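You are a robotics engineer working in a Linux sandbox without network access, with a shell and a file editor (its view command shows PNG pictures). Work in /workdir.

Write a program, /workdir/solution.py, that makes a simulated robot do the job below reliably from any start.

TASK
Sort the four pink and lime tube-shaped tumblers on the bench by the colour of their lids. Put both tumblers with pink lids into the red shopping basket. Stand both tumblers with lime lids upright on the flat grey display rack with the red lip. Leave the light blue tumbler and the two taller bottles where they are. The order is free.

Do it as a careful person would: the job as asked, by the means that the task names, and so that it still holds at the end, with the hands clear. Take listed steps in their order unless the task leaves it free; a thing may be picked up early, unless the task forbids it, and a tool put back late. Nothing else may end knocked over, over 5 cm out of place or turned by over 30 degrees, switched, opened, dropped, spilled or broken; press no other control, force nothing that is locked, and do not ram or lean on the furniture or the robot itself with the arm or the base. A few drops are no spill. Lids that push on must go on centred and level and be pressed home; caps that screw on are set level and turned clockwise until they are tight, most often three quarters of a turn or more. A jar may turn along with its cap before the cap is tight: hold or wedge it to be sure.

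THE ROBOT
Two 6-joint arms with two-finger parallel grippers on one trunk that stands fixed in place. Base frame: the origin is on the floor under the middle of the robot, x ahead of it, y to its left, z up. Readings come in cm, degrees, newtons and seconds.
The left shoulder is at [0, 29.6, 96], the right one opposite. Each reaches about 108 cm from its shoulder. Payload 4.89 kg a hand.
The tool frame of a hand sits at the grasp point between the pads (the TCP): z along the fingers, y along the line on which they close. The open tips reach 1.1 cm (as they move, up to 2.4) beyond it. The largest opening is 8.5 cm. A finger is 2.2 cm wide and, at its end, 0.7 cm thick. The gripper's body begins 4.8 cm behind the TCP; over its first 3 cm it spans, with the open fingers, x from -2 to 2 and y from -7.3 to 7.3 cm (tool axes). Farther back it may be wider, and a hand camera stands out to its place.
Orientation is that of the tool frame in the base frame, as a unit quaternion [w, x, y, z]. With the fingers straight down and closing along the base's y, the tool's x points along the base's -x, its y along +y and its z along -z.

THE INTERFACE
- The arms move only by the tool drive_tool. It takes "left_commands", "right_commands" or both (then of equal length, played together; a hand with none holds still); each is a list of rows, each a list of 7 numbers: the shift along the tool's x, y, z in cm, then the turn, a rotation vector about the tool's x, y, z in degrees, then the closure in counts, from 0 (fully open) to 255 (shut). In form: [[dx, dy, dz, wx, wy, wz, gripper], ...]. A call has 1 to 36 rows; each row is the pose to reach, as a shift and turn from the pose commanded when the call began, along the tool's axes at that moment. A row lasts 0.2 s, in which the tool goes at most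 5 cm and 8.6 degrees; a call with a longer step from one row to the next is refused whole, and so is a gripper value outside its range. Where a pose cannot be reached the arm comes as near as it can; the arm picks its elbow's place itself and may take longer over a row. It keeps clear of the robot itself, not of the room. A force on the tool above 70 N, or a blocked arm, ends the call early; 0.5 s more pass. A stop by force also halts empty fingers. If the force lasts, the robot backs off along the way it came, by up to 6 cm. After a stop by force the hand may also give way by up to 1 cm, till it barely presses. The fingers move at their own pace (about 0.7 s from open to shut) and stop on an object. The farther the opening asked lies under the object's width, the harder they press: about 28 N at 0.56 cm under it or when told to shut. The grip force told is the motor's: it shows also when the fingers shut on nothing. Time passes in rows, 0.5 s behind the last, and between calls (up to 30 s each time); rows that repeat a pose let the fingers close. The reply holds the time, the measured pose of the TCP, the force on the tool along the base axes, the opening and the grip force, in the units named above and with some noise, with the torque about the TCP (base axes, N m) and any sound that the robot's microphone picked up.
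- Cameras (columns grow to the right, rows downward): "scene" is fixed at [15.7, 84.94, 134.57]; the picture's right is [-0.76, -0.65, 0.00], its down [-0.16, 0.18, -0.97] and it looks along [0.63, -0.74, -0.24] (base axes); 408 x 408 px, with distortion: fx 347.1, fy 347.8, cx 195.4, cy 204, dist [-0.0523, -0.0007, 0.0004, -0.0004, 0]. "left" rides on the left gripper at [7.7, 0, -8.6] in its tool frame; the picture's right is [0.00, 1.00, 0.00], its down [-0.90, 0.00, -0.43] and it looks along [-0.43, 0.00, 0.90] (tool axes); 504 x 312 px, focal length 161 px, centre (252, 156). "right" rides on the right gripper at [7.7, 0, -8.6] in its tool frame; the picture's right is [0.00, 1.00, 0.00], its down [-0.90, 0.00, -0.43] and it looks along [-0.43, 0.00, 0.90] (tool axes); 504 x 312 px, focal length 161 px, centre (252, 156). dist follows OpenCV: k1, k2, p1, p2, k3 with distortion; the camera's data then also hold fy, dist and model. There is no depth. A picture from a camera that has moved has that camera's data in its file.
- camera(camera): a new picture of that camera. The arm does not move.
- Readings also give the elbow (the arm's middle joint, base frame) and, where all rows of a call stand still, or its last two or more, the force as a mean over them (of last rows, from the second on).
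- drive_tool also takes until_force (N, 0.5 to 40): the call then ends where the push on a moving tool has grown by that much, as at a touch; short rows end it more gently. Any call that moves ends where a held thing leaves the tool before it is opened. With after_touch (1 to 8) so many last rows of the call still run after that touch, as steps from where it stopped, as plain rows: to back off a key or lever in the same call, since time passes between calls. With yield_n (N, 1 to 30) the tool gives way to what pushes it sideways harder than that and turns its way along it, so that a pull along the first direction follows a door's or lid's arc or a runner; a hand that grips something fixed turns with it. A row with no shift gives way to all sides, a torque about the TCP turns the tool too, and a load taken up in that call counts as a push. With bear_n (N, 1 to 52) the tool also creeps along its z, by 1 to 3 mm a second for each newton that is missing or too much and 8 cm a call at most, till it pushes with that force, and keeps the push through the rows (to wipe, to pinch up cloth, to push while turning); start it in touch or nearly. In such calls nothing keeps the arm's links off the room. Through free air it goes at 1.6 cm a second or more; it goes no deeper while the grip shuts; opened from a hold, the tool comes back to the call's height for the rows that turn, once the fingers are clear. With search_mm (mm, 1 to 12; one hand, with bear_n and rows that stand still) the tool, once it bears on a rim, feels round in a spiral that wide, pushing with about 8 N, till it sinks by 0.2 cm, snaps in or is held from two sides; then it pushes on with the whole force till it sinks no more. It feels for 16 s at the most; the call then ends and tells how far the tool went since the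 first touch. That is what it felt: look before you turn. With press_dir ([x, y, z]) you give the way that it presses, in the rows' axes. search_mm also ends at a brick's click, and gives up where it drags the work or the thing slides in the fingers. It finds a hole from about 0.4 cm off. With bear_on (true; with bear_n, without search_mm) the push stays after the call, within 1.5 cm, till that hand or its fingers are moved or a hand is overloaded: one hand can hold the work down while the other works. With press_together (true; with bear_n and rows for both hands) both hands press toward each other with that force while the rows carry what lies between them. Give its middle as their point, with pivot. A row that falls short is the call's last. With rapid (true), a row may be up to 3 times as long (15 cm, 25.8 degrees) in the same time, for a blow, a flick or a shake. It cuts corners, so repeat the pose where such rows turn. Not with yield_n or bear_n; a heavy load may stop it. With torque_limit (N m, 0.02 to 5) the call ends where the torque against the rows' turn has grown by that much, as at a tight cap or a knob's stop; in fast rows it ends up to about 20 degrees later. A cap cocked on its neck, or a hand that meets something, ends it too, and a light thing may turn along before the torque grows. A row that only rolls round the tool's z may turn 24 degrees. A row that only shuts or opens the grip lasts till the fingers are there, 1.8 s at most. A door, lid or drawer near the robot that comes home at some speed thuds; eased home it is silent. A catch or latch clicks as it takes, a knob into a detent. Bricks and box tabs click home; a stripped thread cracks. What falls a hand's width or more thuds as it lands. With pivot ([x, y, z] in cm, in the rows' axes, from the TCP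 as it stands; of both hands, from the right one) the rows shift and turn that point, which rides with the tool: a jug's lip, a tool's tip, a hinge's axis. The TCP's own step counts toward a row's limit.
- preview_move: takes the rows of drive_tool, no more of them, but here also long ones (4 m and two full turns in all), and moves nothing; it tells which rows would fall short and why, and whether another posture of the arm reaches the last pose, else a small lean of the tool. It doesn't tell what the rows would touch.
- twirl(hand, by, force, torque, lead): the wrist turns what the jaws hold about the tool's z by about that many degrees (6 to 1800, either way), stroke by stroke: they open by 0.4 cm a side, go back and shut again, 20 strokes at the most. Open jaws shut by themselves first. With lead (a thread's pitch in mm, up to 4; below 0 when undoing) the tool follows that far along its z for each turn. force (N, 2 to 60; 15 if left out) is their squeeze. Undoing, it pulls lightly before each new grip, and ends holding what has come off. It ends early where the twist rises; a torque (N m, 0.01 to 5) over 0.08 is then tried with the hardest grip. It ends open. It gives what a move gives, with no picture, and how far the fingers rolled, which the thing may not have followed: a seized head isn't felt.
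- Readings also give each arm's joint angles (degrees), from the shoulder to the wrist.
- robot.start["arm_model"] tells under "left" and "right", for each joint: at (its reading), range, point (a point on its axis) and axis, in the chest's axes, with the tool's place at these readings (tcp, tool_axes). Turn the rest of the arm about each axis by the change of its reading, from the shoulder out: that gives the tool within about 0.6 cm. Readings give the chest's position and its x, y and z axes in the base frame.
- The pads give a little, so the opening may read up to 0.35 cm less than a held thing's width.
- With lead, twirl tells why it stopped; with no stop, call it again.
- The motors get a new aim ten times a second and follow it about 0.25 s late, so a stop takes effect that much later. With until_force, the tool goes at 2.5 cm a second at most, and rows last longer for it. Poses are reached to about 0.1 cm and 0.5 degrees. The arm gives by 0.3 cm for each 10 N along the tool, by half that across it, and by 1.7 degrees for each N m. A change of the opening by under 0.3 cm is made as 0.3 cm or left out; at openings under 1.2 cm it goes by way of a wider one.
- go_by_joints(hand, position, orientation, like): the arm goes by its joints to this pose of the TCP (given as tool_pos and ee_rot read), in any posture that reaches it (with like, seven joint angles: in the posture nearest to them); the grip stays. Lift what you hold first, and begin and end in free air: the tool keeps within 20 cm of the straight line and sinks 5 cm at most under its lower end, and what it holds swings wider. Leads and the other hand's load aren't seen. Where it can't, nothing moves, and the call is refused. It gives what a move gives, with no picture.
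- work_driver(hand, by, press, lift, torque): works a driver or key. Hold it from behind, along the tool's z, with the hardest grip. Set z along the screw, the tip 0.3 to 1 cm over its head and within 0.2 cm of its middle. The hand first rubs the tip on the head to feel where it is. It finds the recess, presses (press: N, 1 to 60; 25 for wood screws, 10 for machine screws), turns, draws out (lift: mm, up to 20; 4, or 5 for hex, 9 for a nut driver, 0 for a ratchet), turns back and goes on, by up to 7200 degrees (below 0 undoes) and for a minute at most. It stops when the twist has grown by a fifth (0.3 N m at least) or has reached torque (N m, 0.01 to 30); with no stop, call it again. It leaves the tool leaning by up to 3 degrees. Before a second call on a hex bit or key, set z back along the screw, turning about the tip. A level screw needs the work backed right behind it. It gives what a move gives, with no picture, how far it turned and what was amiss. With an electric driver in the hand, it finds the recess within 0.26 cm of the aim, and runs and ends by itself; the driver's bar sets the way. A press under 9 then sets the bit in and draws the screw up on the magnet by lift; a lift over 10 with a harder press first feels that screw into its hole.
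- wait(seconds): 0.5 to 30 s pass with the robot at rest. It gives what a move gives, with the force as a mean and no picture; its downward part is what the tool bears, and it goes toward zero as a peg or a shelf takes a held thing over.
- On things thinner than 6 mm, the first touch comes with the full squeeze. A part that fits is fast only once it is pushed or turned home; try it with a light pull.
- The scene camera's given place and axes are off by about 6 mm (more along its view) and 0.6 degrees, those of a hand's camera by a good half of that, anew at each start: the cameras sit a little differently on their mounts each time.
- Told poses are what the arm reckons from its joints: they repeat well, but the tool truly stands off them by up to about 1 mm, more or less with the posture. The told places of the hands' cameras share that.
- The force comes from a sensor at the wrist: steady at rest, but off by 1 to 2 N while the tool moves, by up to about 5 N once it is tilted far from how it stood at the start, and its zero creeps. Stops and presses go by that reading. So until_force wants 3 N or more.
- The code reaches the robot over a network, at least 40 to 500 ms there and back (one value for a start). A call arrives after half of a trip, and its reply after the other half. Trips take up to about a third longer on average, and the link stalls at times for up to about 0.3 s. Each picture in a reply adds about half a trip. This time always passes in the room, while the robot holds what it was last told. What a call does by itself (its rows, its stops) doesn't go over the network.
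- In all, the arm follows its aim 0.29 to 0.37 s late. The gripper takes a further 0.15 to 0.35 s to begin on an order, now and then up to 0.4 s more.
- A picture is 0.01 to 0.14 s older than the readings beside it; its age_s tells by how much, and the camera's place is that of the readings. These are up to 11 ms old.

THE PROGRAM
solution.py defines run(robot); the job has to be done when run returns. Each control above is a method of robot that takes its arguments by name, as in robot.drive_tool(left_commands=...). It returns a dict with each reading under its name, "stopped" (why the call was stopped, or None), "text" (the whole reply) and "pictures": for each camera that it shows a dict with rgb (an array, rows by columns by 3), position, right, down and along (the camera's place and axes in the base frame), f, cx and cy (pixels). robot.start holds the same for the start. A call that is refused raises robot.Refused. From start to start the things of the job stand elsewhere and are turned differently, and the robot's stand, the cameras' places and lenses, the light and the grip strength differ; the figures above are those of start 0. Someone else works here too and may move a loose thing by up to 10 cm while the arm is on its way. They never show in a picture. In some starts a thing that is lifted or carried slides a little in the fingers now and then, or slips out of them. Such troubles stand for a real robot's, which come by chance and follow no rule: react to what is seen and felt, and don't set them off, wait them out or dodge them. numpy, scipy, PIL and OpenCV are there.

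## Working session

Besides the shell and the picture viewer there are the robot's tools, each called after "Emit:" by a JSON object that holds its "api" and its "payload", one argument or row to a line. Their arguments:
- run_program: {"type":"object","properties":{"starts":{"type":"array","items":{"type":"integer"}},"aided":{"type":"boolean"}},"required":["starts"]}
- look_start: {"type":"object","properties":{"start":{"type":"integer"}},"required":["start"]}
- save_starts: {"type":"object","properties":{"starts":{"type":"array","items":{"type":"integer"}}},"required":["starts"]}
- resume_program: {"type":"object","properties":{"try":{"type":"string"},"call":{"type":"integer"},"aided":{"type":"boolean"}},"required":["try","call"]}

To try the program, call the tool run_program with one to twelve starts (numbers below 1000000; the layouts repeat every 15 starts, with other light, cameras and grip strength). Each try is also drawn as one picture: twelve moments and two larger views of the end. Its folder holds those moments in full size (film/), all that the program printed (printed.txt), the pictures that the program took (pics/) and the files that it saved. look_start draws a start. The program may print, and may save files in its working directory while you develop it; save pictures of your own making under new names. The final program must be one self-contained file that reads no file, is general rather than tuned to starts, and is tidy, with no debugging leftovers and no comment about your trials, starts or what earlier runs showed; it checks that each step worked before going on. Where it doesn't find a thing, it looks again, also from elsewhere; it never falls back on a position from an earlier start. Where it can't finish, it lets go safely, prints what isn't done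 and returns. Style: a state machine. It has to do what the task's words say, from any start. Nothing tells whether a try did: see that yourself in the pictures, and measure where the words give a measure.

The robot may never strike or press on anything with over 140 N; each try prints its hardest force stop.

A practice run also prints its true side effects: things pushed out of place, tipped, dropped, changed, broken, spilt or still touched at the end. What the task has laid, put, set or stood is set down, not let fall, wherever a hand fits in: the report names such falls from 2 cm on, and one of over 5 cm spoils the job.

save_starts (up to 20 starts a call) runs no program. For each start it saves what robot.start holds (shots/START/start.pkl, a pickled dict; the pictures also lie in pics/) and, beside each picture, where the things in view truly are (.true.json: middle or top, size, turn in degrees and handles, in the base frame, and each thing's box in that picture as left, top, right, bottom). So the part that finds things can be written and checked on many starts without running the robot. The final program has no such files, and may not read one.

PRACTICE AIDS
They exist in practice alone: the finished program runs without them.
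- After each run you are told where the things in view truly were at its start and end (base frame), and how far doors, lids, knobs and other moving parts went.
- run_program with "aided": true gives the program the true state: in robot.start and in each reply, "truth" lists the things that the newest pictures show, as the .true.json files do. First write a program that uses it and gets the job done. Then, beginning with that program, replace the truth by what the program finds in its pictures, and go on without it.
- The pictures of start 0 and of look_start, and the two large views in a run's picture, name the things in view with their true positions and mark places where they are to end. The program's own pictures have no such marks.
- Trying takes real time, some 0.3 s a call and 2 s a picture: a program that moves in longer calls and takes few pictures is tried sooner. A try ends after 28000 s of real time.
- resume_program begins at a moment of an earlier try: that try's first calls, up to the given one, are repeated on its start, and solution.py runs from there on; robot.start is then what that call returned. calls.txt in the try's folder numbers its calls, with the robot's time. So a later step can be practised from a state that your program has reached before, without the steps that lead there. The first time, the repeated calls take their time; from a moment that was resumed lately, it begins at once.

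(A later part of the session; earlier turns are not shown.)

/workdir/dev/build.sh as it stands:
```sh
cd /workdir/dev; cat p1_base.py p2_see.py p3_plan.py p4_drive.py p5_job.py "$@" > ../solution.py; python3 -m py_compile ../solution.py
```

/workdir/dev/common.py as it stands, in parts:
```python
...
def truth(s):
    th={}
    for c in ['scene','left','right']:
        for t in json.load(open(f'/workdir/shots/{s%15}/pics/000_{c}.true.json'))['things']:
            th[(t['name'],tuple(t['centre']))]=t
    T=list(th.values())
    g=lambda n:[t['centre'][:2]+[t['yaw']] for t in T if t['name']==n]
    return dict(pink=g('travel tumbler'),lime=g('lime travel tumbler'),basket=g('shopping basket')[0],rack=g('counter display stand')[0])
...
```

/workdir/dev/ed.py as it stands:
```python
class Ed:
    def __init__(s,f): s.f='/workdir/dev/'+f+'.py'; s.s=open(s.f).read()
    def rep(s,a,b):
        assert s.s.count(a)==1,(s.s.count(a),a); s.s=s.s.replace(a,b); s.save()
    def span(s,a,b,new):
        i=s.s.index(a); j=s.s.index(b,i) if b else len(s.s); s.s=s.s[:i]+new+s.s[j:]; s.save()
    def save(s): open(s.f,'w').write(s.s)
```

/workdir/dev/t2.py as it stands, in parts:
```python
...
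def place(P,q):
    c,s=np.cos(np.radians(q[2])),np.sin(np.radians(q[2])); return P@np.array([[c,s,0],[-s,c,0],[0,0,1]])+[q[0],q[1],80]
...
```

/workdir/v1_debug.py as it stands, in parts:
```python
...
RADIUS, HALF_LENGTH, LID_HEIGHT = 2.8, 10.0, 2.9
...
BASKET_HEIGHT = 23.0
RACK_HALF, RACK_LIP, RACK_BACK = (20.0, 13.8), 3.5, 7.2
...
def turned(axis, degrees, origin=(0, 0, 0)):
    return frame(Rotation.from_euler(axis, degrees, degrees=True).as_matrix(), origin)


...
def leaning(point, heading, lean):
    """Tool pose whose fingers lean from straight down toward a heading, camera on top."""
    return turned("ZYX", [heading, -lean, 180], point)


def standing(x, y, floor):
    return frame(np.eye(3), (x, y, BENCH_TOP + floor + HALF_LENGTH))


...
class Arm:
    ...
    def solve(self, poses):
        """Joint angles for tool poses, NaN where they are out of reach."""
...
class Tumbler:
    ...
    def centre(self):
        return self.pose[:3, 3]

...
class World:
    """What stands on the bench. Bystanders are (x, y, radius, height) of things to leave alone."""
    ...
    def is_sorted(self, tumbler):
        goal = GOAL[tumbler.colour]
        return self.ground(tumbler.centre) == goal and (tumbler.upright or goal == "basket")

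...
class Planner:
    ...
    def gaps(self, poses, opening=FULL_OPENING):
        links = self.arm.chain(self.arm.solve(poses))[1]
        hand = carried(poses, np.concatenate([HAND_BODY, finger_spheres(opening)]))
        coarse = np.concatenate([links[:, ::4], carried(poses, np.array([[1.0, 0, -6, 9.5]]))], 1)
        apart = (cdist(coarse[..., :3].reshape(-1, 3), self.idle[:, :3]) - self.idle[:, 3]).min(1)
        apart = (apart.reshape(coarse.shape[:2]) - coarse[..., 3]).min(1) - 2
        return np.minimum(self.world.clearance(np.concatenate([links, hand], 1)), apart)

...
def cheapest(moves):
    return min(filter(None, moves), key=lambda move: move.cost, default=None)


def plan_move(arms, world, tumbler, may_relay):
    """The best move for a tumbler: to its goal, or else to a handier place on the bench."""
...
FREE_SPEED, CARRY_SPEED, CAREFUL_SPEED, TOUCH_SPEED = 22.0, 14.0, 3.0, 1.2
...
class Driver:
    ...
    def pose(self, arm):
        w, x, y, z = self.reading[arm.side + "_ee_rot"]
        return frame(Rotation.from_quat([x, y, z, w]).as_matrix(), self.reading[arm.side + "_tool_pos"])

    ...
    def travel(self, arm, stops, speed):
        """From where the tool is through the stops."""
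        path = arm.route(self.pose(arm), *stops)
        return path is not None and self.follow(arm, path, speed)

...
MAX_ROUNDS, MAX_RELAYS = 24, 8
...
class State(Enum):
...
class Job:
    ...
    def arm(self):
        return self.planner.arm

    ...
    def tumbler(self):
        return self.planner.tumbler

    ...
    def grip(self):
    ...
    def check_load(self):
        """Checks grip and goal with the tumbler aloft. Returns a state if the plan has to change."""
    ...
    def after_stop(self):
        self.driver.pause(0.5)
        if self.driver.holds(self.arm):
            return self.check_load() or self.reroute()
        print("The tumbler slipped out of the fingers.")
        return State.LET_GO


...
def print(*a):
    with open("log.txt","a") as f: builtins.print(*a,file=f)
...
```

```bash
cd /workdir/dev; cat common.py; cat exp_grip.py; python3 - <<'E'
from ed import Ed
e=Ed('p3_plan')
e.span("            for lean in (38, 30, 44, 50, 20, 56):","        else:\n            for lean, height",
'''            for cost, lean, depth, set_back in STANDING_GRIPS:
                yield cost, leaning((-set_back, 0, HALF_LENGTH - depth), 0, lean), range(0, 360, 5)
''')
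e.rep('''RELAY_COST = 5.0
''','''RELAY_COST = 5.0
# Cost, lean of the fingers, depth under the lid's top and distance before the axis.
STANDING_GRIPS = ((0.0, 44, 5.6, 0.7), (0.1, 50, 6.2, 0.5), (0.3, 38, 4.7, 0.8),
                  (0.5, 56, 6.4, 0.3), (0.9, 30, 3.9, 0.8), (1.8, 20, 3.1, 0.5))
''')
E
cat > t3.py <<'E'
from load import *
def desc(P): 
    z=P[:3,2]; return f"{P[:3,3]} h{np.degrees(np.arctan2(z[1],z[0])):.0f} l{np.degrees(np.arccos(-z[2])):.0f}"
def tworld(s):
    t=truth(s)
    return World(turned('z',t['basket'][2],(*t['basket'][:2],80)),turned('z',t['rack'][2],(*t['rack'][:2],80)),[Tumbler(c,standing(*p[:2],0)) for c in ('pink','lime') for p in t[c]])
def play(w,out):
    rel=[]
    for k in range(10):
        todo=sorted([t for t in w.tumblers if not w.is_sorted(t)],key=lambda t:t.centre[0])
        if not todo: return True
        t0=time.time(); m=None
        for t in todo:
            m=cheapest([m,plan_move(arms,w,t,not(t.upright and any(np.linalg.norm(p-t.centre)<3 for p in rel)))])
            if m and m.cost<1.5: break
        if m is None: out.append('  STUCK '+str([(t.colour,t.centre) for t in todo])); return False
        pl=m.planner; t=pl.tumbler
        pick=t.pose@m.grip
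        q=np.degrees(pl.arm.solve(np.array([pick,m.place])))
        out.append(f"  {t.colour} {pl.arm.side[0]} {desc(pick)} -> {m.ground} {desc(m.place)} c{m.cost:.1f} gap{pl.gaps(np.array([pick,m.place]))} elb{q[:,2].round()} {time.time()-t0:.1f}s")
        t.pose=m.place@np.linalg.inv(m.grip)
        if m.ground=='bench': rel.append(t.centre)
    return False
def one(s):
    np.set_printoptions(precision=1); out=[str(s)]; play(tworld(s),out); return '\n'.join(out)
if __name__=='__main__':
    from multiprocessing import Pool
    for o in Pool(4).map(one,list(map(int,sys.argv[1:]))): print(o)
E
nproc; cd /workdir; time python3 dev/t3.py $(seq 0 14)
```

```text
import json,pickle,glob,sys,numpy as np,cv2
np.set_printoptions(precision=2,suppress=True,linewidth=160)
def truth(s):
    th={}
    for c in ['scene','left','right']:
        for t in json.load(open(f'/workdir/shots/{s%15}/pics/000_{c}.true.json'))['things']:
            th[(t['name'],tuple(t['centre']))]=t
    T=list(th.values())
    g=lambda n:[t['centre'][:2]+[t['yaw']] for t in T if t['name']==n]
    return dict(pink=g('travel tumbler'),lime=g('lime travel tumbler'),basket=g('shopping basket')[0],rack=g('counter display stand')[0])
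def proj(p,P):
    d=np.asarray(P,float)-p['position']; z=d@p['along']; x=d@p['right']/z; y=d@p['down']/z
    if 'dist' in p:
        k1,k2,p1,p2,k3=p['dist']; r=x*x+y*y; g=1+r*(k1+r*(k2+r*k3))
        x,y=x*g+2*p1*x*y+p2*(r+2*x*x),y*g+p1*(r+2*y*y)+2*p2*x*y
    return np.stack([x*p['f']+p['cx'],y*p.get('fy',p['f'])+p['cy']],-1)
def loadpic(f):
    p={k:(np.array(v) if isinstance(v,list) else v) for k,v in json.load(open(f[:-4]+'.json')).items()}
    p['rgb']=cv2.imread(f)[:,:,::-1].copy(); return p

def run(robot):
    np.set_printoptions(precision=2,suppress=True)
    job=Job(robot); d=job.driver; a=job.arms['left']
    job.place_cameras([x.lookout for x in job.arms.values()])
    c=np.array([76.5,34.6,89.7])
    def where():
        t=robot.camera(camera='left')['truth']; t=t['things'] if isinstance(t,dict) else t
        t=min([x for x in t if 'travel' in x['name']],key=lambda x:np.linalg.norm(x['centre']-c)); return np.array(t['centre']),t['tilt']
    for lean,depth,back in ((38,5.2,1.4),(38,5.2,.8),(38,5.2,.3),(38,5.2,-.1),(30,5,.8),(30,5,.3),(20,4.6,.5),(44,6,.7),(44,6,.2),(50,6.5,.2)):
        g=frame(np.eye(3),(*c[:2],90))@turned('z',-15)@leaning((-back,0,10-depth),0,lean)
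        d.travel(a,[shifted(g,11*UP)],20); d.travel(a,[shifted(g,9*UP)],20); ok=d.go(a,g,3,until_force=6); f0=np.array(d.reading['left_force'])
        d.set_fingers(a,SHUT); w=d.opening(a); f=np.array(d.reading['left_force'])-f0
        d.go(a,shifted(g,1*UP),3); p,t=where()
        print(lean,depth,back,ok,'w',w,d.opening(a),'F',f,'moved',p-c-UP,t)
        d.go(a,shifted(g,-UP),1.2,until_force=4); d.set_fingers(a,OPEN); d.go(a,shifted(g,11*UP),10); c,t=where()
2
0
  lime l [65.4  0.9 94.4] h-40 l44 -> rack [97.6 12.6 96.6] h-30 l44 c0.9 gap[3.4 4.5] elb[109.  56.] 2.8s
  lime l [70.5 14.2 94.4] h-30 l44 -> rack [105.1  25.4  96.6] h-20 l44 c0.9 gap[9.5 4.5] elb[113.  42.] 3.5s
  pink r [77.3 -3.4 95.3] h-20 l38 -> basket [ 91.4 -23.9  95.7] h40 l38 c4.4 gap[4.3 2.5] elb[78. 72.] 7.0s
  pink l [97.8 -2.1 94.4] h-35 l44 -> bench [80.4  9.3 94.4] h-30 l44 c5.9 gap[2.4 9.5] elb[37. 93.] 2.6s
  pink r [80.4  8.4 95.3] h45 l38 -> basket [ 94.  -38.8  95.7] h10 l38 c3.3 gap[5.9 2.8] elb[69. 74.] 3.7s
1
  lime l [76.9 22.1 94.4] h-25 l44 -> rack [104.2  23.6  96.6] h-20 l44 c1.1 gap[9.5 9.5] elb[107.  44.] 5.3s
  lime l [78.8  5.6 94.4] h-35 l44 -> rack [103.7  40.8  96.6] h-10 l44 c1.3 gap[2.6 8.6] elb[92. 52.] 5.0s
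  pink r [69.5 -4.3 95.3] h40 l38 -> basket [ 91.4 -18.9  95.7] h40 l38 c3.0 gap[4.3 2.5] elb[103.  70.] 8.4s
  pink l [90.9  3.3 94.4] h-35 l44 -> bench [80.4  9.3 94.4] h-30 l44 c5.5 gap[3.7 9.5] elb[65. 93.] 3.8s
  pink r [80.4  8.4 95.3] h45 l38 -> basket [ 91.4 -32.   95.7] h40 l38 c3.2 gap[3.7 2.5] elb[69. 74.] 4.8s
2
  lime l [78.9  8.2 94.4] h-30 l44 -> rack [95.6 10.5 96.6] h-30 l44 c0.9 gap[2.2 2.6] elb[94. 60.] 6.6s
  lime l [66.4 20.  94.4] h-25 l44 -> rack [102.8  25.5  96.6] h-20 l44 c0.9 gap[9.5 6.6] elb[123.  50.] 5.9s
  pink r [65.1 -8.6 95.3] h35 l38 -> basket [ 91.4 -28.9  95.7] h40 l38 c3.1 gap[9.4 2.5] elb[113.  73.] 7.5s
  pink r [85.3 -5.  95.3] h-10 l38 -> basket [ 91.4 -42.   95.7] h40 l38 c4.3 gap[2.8 2.5] elb[69. 73.] 5.3s
3
  lime l [63.9 -3.6 95.3] h-45 l38 -> rack [98.8 22.2 97.5] h-20 l38 c1.2 gap[9.5 7.6] elb[103.  55.] 2.0s
  lime l [77.4 18.4 94.4] h-25 l44 -> rack [93.7 38.6 96.6] h-10 l44 c0.8 gap[9.5 9.5] elb[104.  78.] 6.1s
  pink r [ 70.7 -22.5  95.3] h20 l38 -> basket [ 91.4 -23.9  95.7] h40 l38 c3.0 gap[4.9 2.5] elb[114.  72.] 5.1s
  pink l [90.  -6.5 93.8] h-90 l50 -> bench [80.6  9.3 93.8] h-40 l50 c7.1 gap[3.7 9.5] elb[28. 94.] 1.9s
  pink r [80.4  8.4 95.3] h45 l38 -> basket [ 94.  -38.8  95.7] h10 l38 c3.3 gap[5.9 2.8] elb[69. 74.] 3.6s
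4
  lime l [73.5  5.7 94.4] h-35 l44 -> rack [97.6  7.6 96.6] h-30 l44 c0.8 gap[6.5 3.3] elb[101.  51.] 4.4s
  lime l [82.8 18.9 94.4] h-25 l44 -> rack [105.1  24.7  96.6] h-20 l44 c0.8 gap[9.5 8.6] elb[95. 41.] 5.1s
  pink r [ 65.3 -10.6  95.3] h35 l38 -> basket [ 91.4 -28.9  95.7] h40 l38 c3.1 gap[8.9 2.5] elb[114.  73.] 7.7s
  pink r [84.9 -7.2 95.3] h-35 l38 -> basket [ 94.  -41.6  95.7] h10 l38 c4.8 gap[2.7 2.8] elb[60. 74.] 5.1s
5
  lime l [64.3 23.1 94.4] h-20 l44 -> rack [97.6 12.6 96.6] h-30 l44 c0.9 gap[9.3 9.2] elb[128.  56.] 1.1s
  lime l [69.7  8.2 94.4] h-35 l44 -> rack [105.1  25.4  96.6] h-20 l44 c0.9 gap[3.6 4.5] elb[109.  42.] 2.5s
  pink r [71.6 -2.  94.4] h40 l44 -> basket [ 85.4 -36.1  94.8] h100 l44 c3.3 gap[9.5 4.7] elb[101.  45.] 5.8s
  pink r [ 89.6 -10.6  96.1] h30 l30 -> basket [ 84.8 -48.9  96.5] h30 l30 c4.0 gap[2.2 3. ] elb[64. 82.] 3.1s
6
  lime l [74.7 16.  95.3] h-25 l38 -> rack [100.   21.8  97.5] h-20 l38 c1.1 gap[5.5 5.7] elb[104.  51.] 7.2s
  lime l [80.2 30.5 94.4] h-15 l44 -> rack [97.5 38.8 96.6] h-10 l44 c0.7 gap[9.5 9.3] elb[104.  69.] 6.4s
  pink r [72.5  0.7 94.4] h35 l44 -> basket [ 91.9 -19.1  94.8] h80 l44 c3.7 gap[3.1 2.7] elb[97. 51.] 7.4s
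  pink l [95.1  1.5 94.4] h-60 l44 -> bench [80.4  9.3 94.4] h-30 l44 c6.1 gap[4.7 9.5] elb[44. 93.] 1.6s
  pink r [80.4  8.4 95.3] h45 l38 -> basket [ 91.4 -32.   95.7] h40 l38 c3.2 gap[3.7 2.5] elb[69. 74.] 4.7s
7
  lime l [68.7 22.6 94.4] h-25 l44 -> rack [105.1  29.7  96.6] h-20 l44 c0.9 gap[9.5 9.5] elb[121.  44.] 1.4s
  lime l [86.2  9.8 94.4] h-30 l44 -> rack [102.6  12.6  96.6] h-30 l44 c0.7 gap[4.5 6. ] elb[82. 39.] 8.1s
  pink r [82.5 -2.1 95.3] h-30 l38 -> basket [ 84.4 -27.5  95.7] h30 l38 c4.7 gap[2.4 2.5] elb[61. 90.] 10.3s
  pink l [93.8 -4.4 94.4] h-40 l44 -> bench [80.4  9.3 94.4] h-30 l44 c5.9 gap[4.2 9.5] elb[47. 93.] 3.7s
  pink r [80.4  8.4 96.1] h45 l30 -> basket [ 97.4 -27.5  96.5] h30 l30 c3.7 gap[3.8 2.6] elb[62. 52.] 3.0s
8
  lime l [70.8 19.5 94.4] h-25 l44 -> rack [97.5 38.8 96.6] h-10 l44 c0.9 gap[8.1 9.5] elb[116.  69.] 5.8s
  lime l [79.4 10.1 94.4] h-65 l44 -> rack [105.1  24.   96.6] h-20 l44 c1.2 gap[2.8 3.8] elb[87. 41.] 4.7s
  pink r [69.4  2.9 95.3] h45 l38 -> basket [ 91.4 -18.9  95.7] h40 l38 c3.1 gap[5.3 2.5] elb[96. 70.] 7.4s
  pink l [91.6  2.2 94.4] h-50 l44 -> bench [80.4  9.3 94.4] h-30 l44 c5.9 gap[4.3 9.5] elb[60. 93.] 3.3s
  pink r [80.4  8.4 95.3] h45 l38 -> basket [ 91.4 -32.   95.7] h40 l38 c3.2 gap[3.7 2.5] elb[69. 74.] 4.9s
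9
  lime l [73.8 17.7 94.4] h-25 l44 -> rack [102.6  12.6  96.6] h-30 l44 c0.8 gap[5.3 3.1] elb[110.  39.] 5.3s
  lime l [80.2 31.  94.4] h-15 l44 -> rack [105.1  25.4  96.6] h-20 l44 c0.8 gap[9.5 4.5] elb[104.  42.] 4.7s
  pink r [70.5 -7.8 95.3] h35 l38 -> basket [ 96.4 -23.9  95.7] h40 l38 c3.1 gap[8.6 2.5] elb[104.  60.] 7.8s
  pink r [90.2 -1.8 95.3] h-30 l38 -> basket [ 99.  -36.7  95.7] h20 l38 c4.9 gap[2.6 2.8] elb[39. 60.] 4.5s
10
  lime l [71.7 33.9 94.4] h-15 l44 -> rack [107.6  34.7  96.6] h-20 l44 c0.9 gap[9.5 9.5] elb[119.  35.] 5.0s
  lime l [74.  13.  94.4] h-30 l44 -> rack [102.6  17.6  96.6] h-30 l44 c0.8 gap[6.  7.2] elb[106.  44.] 5.6s
  pink r [71.7 -1.2 95.3] h40 l38 -> basket [ 96.4 -18.9  95.7] h40 l38 c3.0 gap[7.  2.5] elb[96. 57.] 8.4s
  pink l [90.5  1.7 94.4] h-60 l44 -> bench [80.4  9.3 94.4] h-30 l44 c5.7 gap[4.9 9.5] elb[58. 93.] 4.8s
  pink r [80.4  8.4 95.3] h45 l38 -> basket [ 96.4 -32.   95.7] h40 l38 c3.3 gap[5.2 2.5] elb[69. 61.] 2.0s
11
  lime l [71.2 12.  94.4] h-30 l44 -> rack [97.6 12.6 96.6] h-30 l44 c0.8 gap[8.3 3.3] elb[110.  56.] 2.8s
  lime l [80.  28.8 94.4] h-20 l44 -> rack [105.1  25.4  96.6] h-20 l44 c0.8 gap[9.5 4.5] elb[104.  42.] 7.0s
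  pink r [78.4  0.8 95.3] h5 l38 -> basket [ 91.4 -23.9  95.7] h40 l38 c4.2 gap[4.  2.5] elb[79. 72.] 6.1s
  pink l [99.4 -3.7 94.4] h-45 l44 -> bench [80.4  9.3 94.4] h-30 l44 c7.0 gap[2.9 9.5] elb[23. 93.] 1.5s
  pink r [80.4  8.4 95.3] h45 l38 -> basket [ 94.  -38.8  95.7] h10 l38 c3.3 gap[5.9 2.8] elb[69. 74.] 3.7s
12
  lime l [75.8 34.8 94.4] h-15 l44 -> rack [97.5 38.8 96.6] h-10 l44 c0.8 gap[9.5 9.5] elb[113.  69.] 1.0s
  lime l [78.6 15.7 94.4] h-30 l44 -> rack [105.1  24.   96.6] h-20 l44 c0.8 gap[7.2 3.8] elb[100.  41.] 1.8s
  pink r [83.4  3.7 95.3] h-25 l38 -> basket [ 91.4 -18.9  95.7] h40 l38 c4.5 gap[3.  2.5] elb[52. 70.] 8.4s
  pink l [100.5   2.7  94.4] h-40 l44 -> bench [80.4  9.3 94.4] h-30 l44 c6.0 gap[3.7 9.5] elb[33. 93.] 1.4s
  pink r [80.4  8.4 95.3] h45 l38 -> basket [ 91.4 -32.   95.7] h40 l38 c3.2 gap[3.7 2.5] elb[69. 74.] 4.8s
13
  lime l [81.8 33.6 94.4] h-15 l44 -> rack [100.1   7.   96.6] h-30 l44 c0.8 gap[9.5 2.6] elb[102.  42.] 0.7s
  lime l [83.4 12.7 94.4] h-30 l44 -> rack [99.4 24.  96.6] h-20 l44 c0.7 gap[4.8 9.5] elb[89. 60.] 2.3s
  pink r [84.2  0.7 95.3] h-0 l38 -> basket [ 91.4 -23.9  95.7] h40 l38 c4.2 gap[2.5 2.5] elb[67. 72.] 5.6s
  pink l [90.  -6.5 93.8] h-90 l50 -> bench [80.6  9.3 93.8] h-40 l50 c8.0 gap[3.7 9.5] elb[28. 94.] 2.2s
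  pink r [80.4  8.4 95.3] h45 l38 -> basket [ 94.  -38.8  95.7] h10 l38 c3.3 gap[5.9 2.8] elb[69. 74.] 3.2s
14
  lime l [79.7 29.9 94.4] h-15 l44 -> rack [97.6  7.6 96.6] h-30 l44 c0.8 gap[9.5 5. ] elb[105.  51.] 2.8s
  lime l [80.1  6.7 94.4] h-35 l44 -> rack [105.1  24.7  96.6] h-20 l44 c0.8 gap[8.7 8.6] elb[91. 41.] 2.5s
  pink r [66.1 -9.2 95.3] h35 l38 -> basket [ 91.4 -28.9  95.7] h40 l38 c3.1 gap[8.3 2.5] elb[112.  73.] 3.5s
  pink r [84.4 -7.  95.3] h-35 l38 -> basket [ 94.  -41.6  95.7] h10 l38 c4.6 gap[3.1 2.8] elb[61. 74.] 2.0s
real	1m26.365s
user	2m42.331s
sys	0m1.043s
```

```bash
cd /workdir/dev; python3 - <<'E'
from ed import Ed
e=Ed('p3_plan')
e.rep("for height in (2.8, RACK_LIP + 3, RACK_BACK + 3, 2 * HALF_LENGTH + 3, BASKET_HEIGHT + 4.5):",
      "for height in (2.8, RACK_LIP + 4.5, RACK_BACK + 4.5, 2 * HALF_LENGTH + 4.5, BASKET_HEIGHT + 5):")
e=Ed('p5_job')
e.rep('''        return self.check_load() or State.CARRY
''','''        state = self.check_load()
        if state is State.CARRY and self.move.grip[2, 3] > HALF_LENGTH - SAFE_DEPTH and self.tumbler.upright:
            print("The hold has become too short; taking a new one.")
            return State.PUT_BACK
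        return state or State.CARRY
''')
e.rep('''        if not self.driver.travel(self.arm, stops[1:-1], CARRY_SPEED):
            return self.after_stop()
        return self.check_load() or State.SET_DOWN
''','''        long_rise = stops[1][2, 3] > stops[0][2, 3] + 12
        for leg in (stops[1:2], stops[2:3]) if long_rise else (stops[1:3],):
            state = self.check_load() if self.driver.travel(self.arm, leg, CARRY_SPEED) else self.after_stop()
            if state:
                return state
        return State.SET_DOWN
''')
e.rep("MAX_ROUNDS, MAX_RELAYS = 24, 8\n","MAX_ROUNDS, MAX_RELAYS = 24, 8\nSAFE_DEPTH = 3.5\n")
E
sh build.sh debug.py
```

```text
(no output)
```

Emit:
{"api": "run_program", "payload": {
  "starts": [120,121,122,123,124,125,126,127,128,129,130,131]
}}

```text
start 120: the program ran to its end; ended at 201 s after 111 calls; force stops 0; side effects: none; picture: runs/009_start120/film.png
truly, at the start (base frame, cm): travel tumbler middle [78.1, -3.7, 89.7], turned 134.0 degrees; shopping basket middle [92.0, -31.0, 91.5], turned 90.0 degrees; travel tumbler middle [98.4, -2.5, 89.7], turned -98.0 degrees; lime travel tumbler middle [71.1, 13.8, 89.7], turned -5.0 degrees; counter display stand middle [102.0, 23.0, 83.6], turned -90.0 degrees; lime travel tumbler middle [65.9, 0.5, 89.7], turned -80.0 degrees; tumbler lid middle [65.9, 0.5, 98.5], turned -80.0 degrees
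truly, at the end (base frame, cm): travel tumbler middle [92.3, -23.6, 90.1], turned -175.0 degrees; shopping basket middle [92.0, -31.0, 91.5], turned 90.0 degrees; travel tumbler middle [92.8, -37.7, 90.1], turned -129.0 degrees; lime travel tumbler middle [98.1, 24.4, 91.9], turned 12.0 degrees; counter display stand middle [102.0, 23.0, 83.6], turned -90.0 degrees; lime travel tumbler middle [98.9, 11.6, 91.9], turned -66.0 degrees; shopping basket right handle middle [91.9, -14.8, 103.4], turned to 90.0 degrees (shut 90.0, open -12.0); tumbler lid middle [92.3, -23.6, 98.9], turned -175.0 degrees
truly, parts that move: shopping basket right handle turns from 90 (shut) to -12 (open) degrees: 90 at the start, 90 to 90 on the way, 90 at the end; print key slides from 0 (shut) to 2 (open) mm: -0 at the start, -0 to -0 on the way, -0 at the end; shopping basket left handle turns from 90 (shut) to -12 (open) degrees: 90 at the start, 90 to 90 on the way, 90 at the end

start 121: the program ran to its end; ended at 212 s after 109 calls; force stops 0; side effects: none; picture: runs/009_start121/film.png
truly, at the start (base frame, cm): travel tumbler middle [70.1, -3.8, 89.7], turned 161.0 degrees; shopping basket middle [92.0, -26.0, 91.5], turned 90.0 degrees; travel tumbler middle [91.5, 2.9, 89.7], turned 162.0 degrees; lime travel tumbler middle [77.5, 21.8, 89.7], turned -11.0 degrees; counter display stand middle [101.8, 33.7, 83.6], turned 100.0 degrees; lime travel tumbler middle [79.4, 5.2, 89.7], turned -86.0 degrees; tumbler lid middle [77.5, 21.8, 98.5], turned -11.0 degrees; tumbler lid middle [70.1, -3.8, 98.5], turned 161.0 degrees; tumbler lid middle [79.4, 5.2, 98.5], turned -86.0 degrees
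truly, at the end (base frame, cm): travel tumbler middle [91.9, -18.8, 90.1], turned 167.0 degrees; shopping basket middle [92.0, -26.0, 91.5], turned 90.0 degrees; travel tumbler middle [92.2, -32.2, 90.1], turned 159.0 degrees; lime travel tumbler middle [99.7, 23.7, 91.9], turned -5.0 degrees; counter display stand middle [101.8, 33.7, 83.6], turned 100.0 degrees; lime travel tumbler middle [96.9, 38.5, 91.9], turned -61.0 degrees; shopping basket left handle middle [91.9, -42.2, 103.4], turned to 90.0 degrees (shut 90.0, open -12.0); shopping basket right handle middle [91.9, -9.8, 103.4], turned to 90.0 degrees (shut 90.0, open -12.0); tumbler lid middle [91.9, -18.8, 98.9], turned 167.0 degrees; tumbler lid middle [92.2, -32.2, 98.9], turned 159.0 degrees
truly, parts that move: shopping basket right handle turns from 90 (shut) to -12 (open) degrees: 90 at the start, 90 to 90 on the way, 90 at the end; shopping basket left handle turns from 90 (shut) to -12 (open) degrees: 90 at the start, 90 to 90 on the way, 90 at the end; print key slides from 0 (shut) to 2 (open) mm: -0 at the start, -0 to -0 on the way, -0 at the end; power key slides from 0 (shut) to 2 (open) mm: -0 at the start, -0 to -0 on the way, -0 at the end; label roll lid turns from 0 (shut) to 105 (open) degrees: -0 at the start, -0 to -0 on the way, -0 at the end

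start 122: the program ran to its end; ended at 207 s after 94 calls; force stops 0; side effects: none; picture: runs/009_start122/film.png
truly, at the start (base frame, cm): travel tumbler middle [65.8, -8.1, 89.7], turned 72.0 degrees; shopping basket middle [92.0, -36.0, 91.5], turned 90.0 degrees; travel tumbler middle [86.1, -5.1, 89.7], turned -89.0 degrees; lime travel tumbler middle [67.0, 19.7, 89.7], turned 48.0 degrees; counter display stand middle [99.8, 20.9, 83.6], turned -89.0 degrees; lime travel tumbler middle [79.5, 7.9, 89.7], turned 84.0 degrees; tumbler lid middle [67.0, 19.7, 98.5], turned 48.0 degrees; tumbler lid middle [65.8, -8.1, 98.5], turned 72.0 degrees
truly, at the end (base frame, cm): travel tumbler middle [91.7, -29.3, 90.1], turned 71.0 degrees; shopping basket middle [92.0, -36.0, 91.5], turned 90.0 degrees; travel tumbler middle [96.4, -43.3, 90.1], turned -67.0 degrees; lime travel tumbler middle [104.0, 24.9, 91.9], turned 47.0 degrees; counter display stand middle [99.8, 20.9, 83.6], turned -89.0 degrees; lime travel tumbler middle [96.4, 10.2, 91.9], turned 80.0 degrees; shopping basket right handle middle [91.9, -19.8, 103.4], turned to 90.0 degrees (shut 90.0, open -12.0); tumbler lid middle [91.7, -29.3, 98.9], turned 71.0 degrees
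truly, parts that move: shopping basket right handle turns from 90 (shut) to -12 (open) degrees: 90 at the start, 90 to 90 on the way, 90 at the end; label roll lid turns from 0 (shut) to 105 (open) degrees: -0 at the start, -0 to -0 on the way, -0 at the end; print key slides from 0 (shut) to 2 (open) mm: -0 at the start, -0 to -0 on the way, -0 at the end; shopping basket left handle turns from 90 (shut) to -12 (open) degrees: 90 at the start, 90 to 90 on the way, 90 at the end

start 123: the program ran to its end; ended at 221 s after 109 calls; force stops 0; side effects: none; picture: runs/009_start123/film.png
truly, at the start (base frame, cm): travel tumbler middle [71.5, -22.2, 89.7], turned 24.0 degrees; shopping basket middle [92.0, -31.0, 91.5], turned 90.0 degrees; travel tumbler middle [90.0, -7.0, 89.7], turned 0.0 degrees; lime travel tumbler middle [78.0, 18.1, 89.7], turned -77.0 degrees; counter display stand middle [99.8, 28.5, 83.6], turned -81.0 degrees; lime travel tumbler middle [64.5, -4.2, 89.7], turned -161.0 degrees; tumbler lid middle [64.5, -4.2, 98.5], turned -161.0 degrees
truly, at the end (base frame, cm): travel tumbler middle [92.5, -24.0, 90.1], turned 43.0 degrees; shopping basket middle [92.0, -31.0, 91.5], turned 90.0 degrees; travel tumbler middle [95.3, -37.2, 90.1], turned 20.0 degrees; lime travel tumbler middle [104.0, 28.3, 91.9], turned -73.0 degrees; counter display stand middle [99.8, 28.5, 83.6], turned -81.0 degrees; lime travel tumbler middle [98.0, 16.4, 91.9], turned -145.0 degrees; shopping basket right handle middle [91.9, -14.8, 103.4], turned to 90.0 degrees (shut 90.0, open -12.0); tumbler lid middle [92.5, -24.0, 98.9], turned 43.0 degrees
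truly, parts that move: shopping basket right handle turns from 90 (shut) to -12 (open) degrees: 90 at the start, 90 to 90 on the way, 90 at the end; print key slides from 0 (shut) to 2 (open) mm: -0 at the start, -0 to -0 on the way, -0 at the end; shopping basket left handle turns from 90 (shut) to -12 (open) degrees: 90 at the start, 90 to 90 on the way, 90 at the end

start 124: the program ran to its end; ended at 167 s after 97 calls; force stops 0; side effects: none; picture: runs/009_start124/film.png
truly, at the start (base frame, cm): travel tumbler middle [66.0, -10.1, 89.7], turned 70.0 degrees; shopping basket middle [92.0, -36.0, 91.5], turned 90.0 degrees; travel tumbler middle [85.6, -7.7, 89.7], turned 138.0 degrees; lime travel tumbler middle [83.4, 18.6, 89.7], turned -15.0 degrees; counter display stand middle [102.0, 18.0, 83.6], turned -90.0 degrees; lime travel tumbler middle [74.1, 5.3, 89.7], turned -52.0 degrees; tumbler lid middle [66.0, -10.1, 98.5], turned 70.0 degrees
truly, at the end (base frame, cm): travel tumbler middle [92.0, -28.4, 90.1], turned 76.0 degrees; shopping basket middle [92.0, -36.0, 91.5], turned 90.0 degrees; travel tumbler middle [95.0, -43.6, 90.1], turned -170.0 degrees; lime travel tumbler middle [103.2, 26.2, 91.9], turned -16.0 degrees; counter display stand middle [102.0, 18.0, 83.6], turned -90.0 degrees; lime travel tumbler middle [98.0, 6.8, 91.9], turned -42.0 degrees; shopping basket right handle middle [91.9, -19.8, 103.4], turned to 90.0 degrees (shut 90.0, open -12.0); tumbler lid middle [92.0, -28.4, 98.9], turned 76.0 degrees
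truly, parts that move: shopping basket right handle turns from 90 (shut) to -12 (open) degrees: 90 at the start, 90 to 90 on the way, 90 at the end; print key slides from 0 (shut) to 2 (open) mm: -0 at the start, -0 to -0 on the way, -0 at the end; label roll lid turns from 0 (shut) to 105 (open) degrees: -0 at the start, -0 to -0 on the way, -0 at the end; power key slides from 0 (shut) to 2 (open) mm: -0 at the start, -0 to -0 on the way, -0 at the end; shopping basket left handle turns from 90 (shut) to -12 (open) degrees: 90 at the start, 90 to 90 on the way, 90 at the end

start 125: the program ran to its end; ended at 179 s after 95 calls; force stops 0; side effects: none; picture: runs/009_start125/film.png
truly, at the start (base frame, cm): travel tumbler middle [72.1, -1.6, 89.7], turned -27.0 degrees; shopping basket middle [85.4, -43.0, 91.5], turned -89.0 degrees; travel tumbler middle [90.3, -10.2, 89.7], turned -95.0 degrees; lime travel tumbler middle [65.0, 22.9, 89.7], turned 35.0 degrees; counter display stand middle [102.0, 23.0, 83.6], turned -90.0 degrees; lime travel tumbler middle [70.3, 7.8, 89.7], turned -128.0 degrees; tumbler lid middle [65.0, 22.9, 98.5], turned 35.0 degrees; tumbler lid middle [72.1, -1.6, 98.5], turned -27.0 degrees; tumbler lid middle [70.3, 7.8, 98.5], turned -128.0 degrees
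truly, at the end (base frame, cm): travel tumbler middle [85.1, -35.6, 90.1], turned 29.0 degrees; shopping basket middle [85.4, -43.0, 91.5], turned -89.0 degrees; travel tumbler middle [85.5, -48.6, 90.1], turned -103.0 degrees; lime travel tumbler middle [97.9, 12.9, 91.9], turned 25.0 degrees; counter display stand middle [102.0, 23.0, 83.6], turned -90.0 degrees; lime travel tumbler middle [105.5, 26.7, 91.9], turned -113.0 degrees; shopping basket left handle middle [85.3, -26.8, 103.4], turned to 90.0 degrees (shut 90.0, open -12.0); tumbler lid middle [85.1, -35.6, 98.9], turned 29.0 degrees
truly, parts that move: shopping basket left handle turns from 90 (shut) to -12 (open) degrees: 90 at the start, 90 to 90 on the way, 90 at the end; print key slides from 0 (shut) to 2 (open) mm: -0 at the start, -0 to -0 on the way, -0 at the end; label roll lid turns from 0 (shut) to 105 (open) degrees: -0 at the start, -0 to -0 on the way, -0 at the end; shopping basket right handle turns from 90 (shut) to -12 (open) degrees: 90 at the start, 90 to 90 on the way, 90 at the end

start 126: the program ran to its end; ended at 208 s after 117 calls; force stops 0; side effects: none; picture: runs/009_start126/film.png
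truly, at the start (base frame, cm): travel tumbler middle [73.1, 1.1, 89.7], turned -13.0 degrees; shopping basket middle [92.0, -26.0, 91.5], turned 90.0 degrees; travel tumbler middle [95.4, 0.9, 89.7], turned 169.0 degrees; lime travel tumbler middle [80.9, 30.3, 89.7], turned 178.0 degrees; counter display stand middle [102.0, 28.0, 83.6], turned -90.0 degrees; lime travel tumbler middle [75.4, 15.7, 89.7], turned 170.0 degrees
truly, at the end (base frame, cm): travel tumbler middle [92.3, -18.7, 90.1], turned -4.0 degrees; shopping basket middle [92.0, -26.0, 91.5], turned 90.0 degrees; travel tumbler middle [92.0, -31.8, 90.1], turned -149.0 degrees; lime travel tumbler middle [106.0, 29.7, 91.9], turned 169.0 degrees; counter display stand middle [102.0, 28.0, 83.6], turned -90.0 degrees; lime travel tumbler middle [98.4, 16.7, 91.9], turned 172.0 degrees; shopping basket left handle middle [91.9, -42.2, 103.4], turned to 90.0 degrees (shut 90.0, open -12.0); shopping basket right handle middle [91.9, -9.8, 103.4], turned to 90.0 degrees (shut 90.0, open -12.0); tumbler lid middle [92.0, -31.8, 98.9], turned -149.0 degrees; tumbler lid middle [92.3, -18.7, 98.9], turned -4.0 degrees
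truly, parts that move: shopping basket right handle turns from 90 (shut) to -12 (open) degrees: 90 at the start, 90 to 90 on the way, 90 at the end; shopping basket left handle turns from 90 (shut) to -12 (open) degrees: 90 at the start, 90 to 90 on the way, 90 at the end; print key slides from 0 (shut) to 2 (open) mm: -0 at the start, -0 to -0 on the way, -0 at the end

start 127: the program ran to its end; ended at 266 s after 129 calls; force stops 0; side effects: none; picture: runs/009_start127/film.png
truly, at the start (base frame, cm): travel tumbler middle [83.2, -2.5, 89.7], turned -25.0 degrees; shopping basket middle [90.5, -27.1, 91.5], turned -180.0 degrees; travel tumbler middle [94.3, -4.8, 89.7], turned 8.0 degrees; lime travel tumbler middle [69.3, 22.3, 89.7], turned -112.0 degrees; counter display stand middle [107.0, 23.0, 83.6], turned -90.0 degrees; lime travel tumbler middle [86.8, 9.5, 89.7], turned 117.0 degrees
truly, at the end (base frame, cm): travel tumbler middle [98.4, -26.9, 90.1], turned 50.0 degrees; shopping basket middle [90.5, -27.1, 91.5], turned -180.0 degrees; travel tumbler middle [85.4, -27.5, 90.1], turned -23.0 degrees; lime travel tumbler middle [108.5, 28.9, 91.9], turned -112.0 degrees; counter display stand middle [107.0, 23.0, 83.6], turned -90.0 degrees; lime travel tumbler middle [103.7, 11.7, 91.9], turned 114.0 degrees; shopping basket right handle middle [74.3, -27.2, 103.4], turned to 90.0 degrees (shut 90.0, open -12.0); tumbler lid middle [85.4, -27.5, 98.9], turned -23.0 degrees
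truly, parts that move: shopping basket right handle turns from 90 (shut) to -12 (open) degrees: 90 at the start, 90 to 90 on the way, 90 at the end; print key slides from 0 (shut) to 2 (open) mm: -0 at the start, -0 to -0 on the way, -0 at the end; shopping basket left handle turns from 90 (shut) to -12 (open) degrees: 90 at the start, 90 to 90 on the way, 90 at the end

start 128: the program ran to its end; ended at 269 s after 123 calls; force stops 0; side effects: none; picture: runs/009_start128/film.png
truly, at the start (base frame, cm): travel tumbler middle [70.0, 3.5, 89.7], turned 162.0 degrees; shopping basket middle [92.0, -26.0, 91.5], turned 90.0 degrees; travel tumbler middle [92.0, 1.7, 89.7], turned -96.0 degrees; lime travel tumbler middle [71.4, 19.2, 89.7], turned 161.0 degrees; counter display stand middle [102.0, 28.0, 83.6], turned -90.0 degrees; lime travel tumbler middle [79.7, 9.5, 89.7], turned -51.0 degrees; tumbler lid middle [70.0, 3.5, 98.5], turned 162.0 degrees
truly, at the end (base frame, cm): travel tumbler middle [92.5, -19.0, 90.1], turned 155.0 degrees; shopping basket middle [92.0, -26.0, 91.5], turned 90.0 degrees; travel tumbler middle [92.3, -32.0, 90.1], turned -80.0 degrees; lime travel tumbler middle [105.9, 33.6, 91.9], turned 171.0 degrees; counter display stand middle [102.0, 28.0, 83.6], turned -90.0 degrees; lime travel tumbler middle [99.4, 23.2, 91.9], turned -10.0 degrees; shopping basket right handle middle [91.9, -9.8, 103.4], turned to 90.0 degrees (shut 90.0, open -12.0); shopping basket left handle middle [91.9, -42.2, 103.4], turned to 90.0 degrees (shut 90.0, open -12.0); tumbler lid middle [92.3, -32.0, 98.9], turned -80.0 degrees; tumbler lid middle [92.5, -19.0, 98.9], turned 155.0 degrees
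truly, parts that move: shopping basket left handle turns from 90 (shut) to -12 (open) degrees: 90 at the start, 90 to 90 on the way, 90 at the end; shopping basket right handle turns from 90 (shut) to -12 (open) degrees: 90 at the start, 90 to 90 on the way, 90 at the end; print key slides from 0 (shut) to 2 (open) mm: -0 at the start, -0 to -0 on the way, -0 at the end; label roll lid turns from 0 (shut) to 105 (open) degrees: -0 at the start, -0 to -0 on the way, -0 at the end

start 129: the program ran to its end; ended at 195 s after 91 calls; force stops 0; side effects: none; picture: runs/009_start129/film.png
truly, at the start (base frame, cm): travel tumbler middle [71.2, -7.3, 89.7], turned 142.0 degrees; shopping basket middle [97.0, -31.0, 91.5], turned 90.0 degrees; travel tumbler middle [90.9, -2.2, 89.7], turned -16.0 degrees; lime travel tumbler middle [80.9, 30.8, 89.7], turned 30.0 degrees; counter display stand middle [107.0, 23.0, 83.6], turned -90.0 degrees; lime travel tumbler middle [74.4, 17.4, 89.7], turned -7.0 degrees; tumbler lid middle [74.4, 17.4, 98.5], turned -7.0 degrees; tumbler lid middle [71.2, -7.3, 98.5], turned 142.0 degrees
truly, at the end (base frame, cm): travel tumbler middle [97.2, -23.6, 90.1], turned 147.0 degrees; shopping basket middle [97.0, -31.0, 91.5], turned 90.0 degrees; travel tumbler middle [97.0, -36.6, 90.1], turned 53.0 degrees; lime travel tumbler middle [105.4, 24.6, 91.9], turned 25.0 degrees; counter display stand middle [107.0, 23.0, 83.6], turned -90.0 degrees; lime travel tumbler middle [103.1, 11.7, 91.9], turned -12.0 degrees
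truly, parts that move: shopping basket right handle turns from 90 (shut) to -12 (open) degrees: 90 at the start, 90 to 90 on the way, 90 at the end; print key slides from 0 (shut) to 2 (open) mm: -0 at the start, -0 to -0 on the way, -0 at the end; shopping basket left handle turns from 90 (shut) to -12 (open) degrees: 90 at the start, 90 to 90 on the way, 90 at the end

start 130: the program ran to its end; ended at 517 s after 211 calls; force stops 0; side effects: none; picture: runs/009_start130/film.png
truly, at the start (base frame, cm): travel tumbler middle [72.3, -0.7, 89.7], turned 147.0 degrees; shopping basket middle [97.0, -26.0, 91.5], turned 90.0 degrees; travel tumbler middle [90.8, 1.1, 89.7], turned 14.0 degrees; lime travel tumbler middle [72.4, 33.7, 89.7], turned -97.0 degrees; counter display stand middle [107.0, 28.0, 83.6], turned -90.0 degrees; lime travel tumbler middle [74.6, 12.7, 89.7], turned 131.0 degrees; tumbler lid middle [72.3, -0.7, 98.5], turned 147.0 degrees
truly, at the end (base frame, cm): travel tumbler middle [72.3, -0.7, 89.7], turned 146.0 degrees; shopping basket middle [97.0, -26.0, 91.5], turned 90.0 degrees; travel tumbler middle [90.8, 1.1, 89.7], turned 14.0 degrees; lime travel tumbler middle [108.6, 33.7, 91.9], turned -107.0 degrees; counter display stand middle [107.0, 28.0, 83.6], turned -90.0 degrees; lime travel tumbler middle [103.4, 16.6, 91.9], turned 131.0 degrees; tumbler lid middle [72.3, -0.7, 98.5], turned 146.0 degrees
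truly, parts that move: print key slides from 0 (shut) to 2 (open) mm: -0 at the start, -0 to -0 on the way, -0 at the end; shopping basket right handle turns from 90 (shut) to -12 (open) degrees: 90 at the start, 90 to 90 on the way, 90 at the end

start 131: the program ran to its end; ended at 218 s after 111 calls; force stops 0; side effects: none; picture: runs/009_start131/film.png
truly, at the start (base frame, cm): travel tumbler middle [79.2, 0.9, 89.7], turned 81.0 degrees; shopping basket middle [92.0, -31.0, 91.5], turned 90.0 degrees; travel tumbler middle [99.9, -4.2, 89.7], turned -159.0 degrees; lime travel tumbler middle [80.7, 28.6, 89.7], turned 99.0 degrees; counter display stand middle [102.0, 23.0, 83.6], turned -90.0 degrees; lime travel tumbler middle [71.8, 11.7, 89.7], turned -93.0 degrees
truly, at the end (base frame, cm): travel tumbler middle [92.6, -23.6, 90.1], turned 116.0 degrees; shopping basket middle [92.0, -31.0, 91.5], turned 90.0 degrees; travel tumbler middle [95.1, -39.0, 90.1], turned -173.0 degrees; lime travel tumbler middle [106.8, 24.3, 91.9], turned 99.0 degrees; counter display stand middle [102.0, 23.0, 83.6], turned -90.0 degrees; lime travel tumbler middle [99.1, 11.7, 91.9], turned -93.0 degrees; shopping basket right handle middle [91.9, -14.8, 103.4], turned to 90.0 degrees (shut 90.0, open -12.0); tumbler lid middle [92.6, -23.6, 98.9], turned 116.0 degrees
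truly, parts that move: shopping basket right handle turns from 90 (shut) to -12 (open) degrees: 90 at the start, 90 to 90 on the way, 90 at the end; print key slides from 0 (shut) to 2 (open) mm: -0 at the start, -0 to -0 on the way, -0 at the end; shopping basket left handle turns from 90 (shut) to -12 (open) degrees: 90 at the start, 90 to 90 on the way, 90 at the end
```

```bash
cd /workdir; for d in runs/009*; do echo == $d; grep -v -E "^[0-9]|^Done" $d/log.txt | uniq -c; done; sed -n 15,40p runs/009_start130/log.txt | cut -c1-220
```

```text
== runs/009_start120
      2 The tumbler slid in the fingers.
== runs/009_start121
== runs/009_start122
      2 The tumbler slid in the fingers.
== runs/009_start123
== runs/009_start124
      3 The rack has moved.
== runs/009_start125
      1 The rack has moved.
      2 The basket has moved.
== runs/009_start126
      1    STOP stopped in row 19 (right hand): the force on the tool changed by as much as was asked; the commanded pose now 
      1 The open hand met something; looking again.
== runs/009_start127
      1 Something on the bench has moved; looking again.
      4 The tumbler slid in the fingers.
== runs/009_start128
      2 The rack has moved.
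      1    STOP stopped in row 19 (right hand): the force on the tool changed by as much as was asked; the commanded pose now 
      1 The open hand met something; looking again.
== runs/009_start129
== runs/009_start130
      1    STOP stopped in row 19 (right hand): the force on the tool changed by as much as was asked; the commanded pose now 
      1 The open hand met something; looking again.
      1    STOP stopped in row 19 (right hand): the force on the tool changed by as much as was asked; the commanded pose now 
      1 The open hand met something; looking again.
      1    STOP stopped in row 19 (right hand): the force on the tool changed by as much as was asked; the commanded pose now 
      1 The open hand met something; looking again.
      1    STOP stopped in row 19 (right hand): the force on the tool changed by as much as was asked; the commanded pose now 
      1 The open hand met something; looking again.
      1    STOP stopped in row 19 (right hand): the force on the tool changed by as much as was asked; the commanded pose now 
      1 The open hand met something; looking again.
      1    STOP stopped in row 19 (right hand): the force on the tool changed by as much as was asked; the commanded pose now 
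      1 The open hand met something; looking again.
      1    STOP stopped in row 19 (right hand): the force on the tool changed by as much as was asked; the commanded pose now 
      1 The open hand met something; looking again.
      1    STOP stopped in row 19 (right hand): the force on the tool changed by as much as was asked; the commanded pose now 
      1 The open hand met something; looking again.
      1    STOP stopped in row 19 (right hand): the force on the tool changed by as much as was asked; the commanded pose now 
      1 The open hand met something; looking again.
      1    STOP stopped in row 19 (right hand): the force on the tool changed by as much as was asked; the commanded pose now 
      1 The open hand met something; looking again.
      1    STOP stopped in row 19 (right hand): the force on the tool changed by as much as was asked; the commanded pose now 
      1 The open hand met something; looking again.
      1    STOP stopped in row 19 (right hand): the force on the tool changed by as much as was asked; the commanded pose now 
      1 The open hand met something; looking again.
      1    STOP stopped in row 19 (right hand): the force on the tool changed by as much as was asked; the commanded pose now 
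      1 The open hand met something; looking again.
      1    STOP stopped in row 19 (right hand): the force on the tool changed by as much as was asked; the commanded pose now 
      1 The open hand met something; looking again.
      1    STOP stopped in row 19 (right hand): the force on the tool changed by as much as was asked; the commanded pose now 
      1 The open hand met something; looking again.
      1    STOP stopped in row 19 (right hand): the force on the tool changed by as much as was asked; the commanded pose now 
      1 The open hand met something; looking again.
      1    STOP stopped in row 19 (right hand): the force on the tool changed by as much as was asked; the commanded pose now 
      1 The open hand met something; looking again.
      1    STOP stopped in row 19 (right hand): the force on the tool changed by as much as was asked; the commanded pose now 
      1 The open hand met something; looking again.
      1    STOP stopped in row 19 (right hand): the force on the tool changed by as much as was asked; the commanded pose now 
      1 The open hand met something; looking again.
      1    STOP stopped in row 19 (right hand): the force on the tool changed by as much as was asked; the commanded pose now 
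      1 The open hand met something; looking again.
      1    STOP stopped in row 19 (right hand): the force on the tool changed by as much as was asked; the commanded pose now 
      1 The open hand met something; looking again.
      1 Not done: 0 of 2 pink tumblers seen in the basket.
== runs/009_start131
77.2 #20 set_down>LET_GO (0.0s) [102.4  17.2  96.7] w5.62 F[-0.2, -1.4, 1.0]
82.1 #20 let_go>SURVEY (0.0s) [102.4  17.2 114. ] w8.5 F[-0.7, -0.9, -0.1]
85.4 #20 survey>PLAN (0.7s) l[108.8  34.   92.2] p[72.3 -0.9 90. ] l[103.3  16.8  92.2] p[90.6  1.  90. ] B[ 97.3 -25.2] R[106.9  27.6]
85.4 #22 plan>APPROACH (3.1s) pink right [72.3 -0.9 90. ] z[ 0.5  0.4 -0.8] -> basket True [ 96.7 -18.1  95.7] z[ 0.5  0.4 -0.8] c3.1
93.6 #22 approach>GRIP (0.1s) [ 71.8  -1.3 105.4] w8.5 F[-1.0, -0.9, 1.0] at[72.4  0.1 90. ]
   STOP stopped in row 19 (right hand): the force on the tool changed by as much as was asked; the commanded pose now 
The open hand met something; looking again.
100.2 #24 grip>LET_GO (0.0s) [71.7 -0.4 95.8] w8.5 F[-0.2, -2.0, 1.5]
103.0 #24 let_go>SURVEY (0.0s) [ 71.9  -0.4 114. ] w8.5 F[-1.0, -1.1, 0.2]
105.9 #24 survey>PLAN (0.7s) l[108.7  34.   92.2] p[72.3 -0.8 90. ] l[103.4  16.8  92.2] p[90.6  1.  90. ] B[ 97.3 -25.2] R[106.8  27.6]
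105.9 #26 plan>APPROACH (3.3s) pink right [72.3 -0.8 90. ] z[ 0.5  0.4 -0.8] -> basket True [ 96.8 -18.1  95.7] z[ 0.5  0.4 -0.8] c3.1
114.3 #26 approach>GRIP (0.1s) [ 71.7  -1.4 105.2] w8.5 F[-0.4, -0.8, 1.3] at[72.4  0.1 90. ]
   STOP stopped in row 19 (right hand): the force on the tool changed by as much as was asked; the commanded pose now 
The open hand met something; looking again.
120.8 #28 grip>LET_GO (0.0s) [71.8 -0.5 95.8] w8.5 F[-0.1, -1.1, 1.3]
123.6 #28 let_go>SURVEY (0.0s) [ 71.8  -0.6 113.9] w8.5 F[-0.6, -1.6, 1.0]
126.5 #28 survey>PLAN (0.7s) l[108.7  34.   92.2] p[72.3 -0.9 90. ] l[103.4  16.8  92.2] p[90.6  1.  90. ] B[ 97.3 -25.2] R[106.8  27.6]
126.5 #30 plan>APPROACH (3.4s) pink right [72.3 -0.9 90. ] z[ 0.5  0.4 -0.8] -> basket True [ 96.8 -18.1  95.7] z[ 0.5  0.4 -0.8] c3.1
135.0 #30 approach>GRIP (0.1s) [ 71.8  -1.5 105.3] w8.5 F[-1.3, -0.2, 0.7] at[72.4  0.1 90. ]
   STOP stopped in row 19 (right hand): the force on the tool changed by as much as was asked; the commanded pose now 
The open hand met something; looking again.
141.5 #32 grip>LET_GO (0.0s) [71.8 -0.5 95.8] w8.5 F[-1.0, -1.3, 1.6]
144.2 #32 let_go>SURVEY (0.0s) [ 71.8  -0.6 114. ] w8.5 F[-0.9, -1.1, 0.2]
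147.2 #32 survey>PLAN (0.7s) l[108.7  34.   92.2] p[72.3 -0.9 90. ] l[103.4  16.8  92.2] p[90.7  1.  90. ] B[ 97.4 -25.2] R[106.8  27.6]
147.2 #34 plan>APPROACH (3.6s) pink right [72.3 -0.9 90. ] z[ 0.5  0.4 -0.8] -> basket True [ 96.8 -18.1  95.7] z[ 0.5  0.4 -0.8] c3.1
156.0 #34 approach>GRIP (0.1s) [ 71.8  -1.7 105.1] w8.5 F[-0.4, -1.2, 0.7] at[72.4  0.1 90. ]
```

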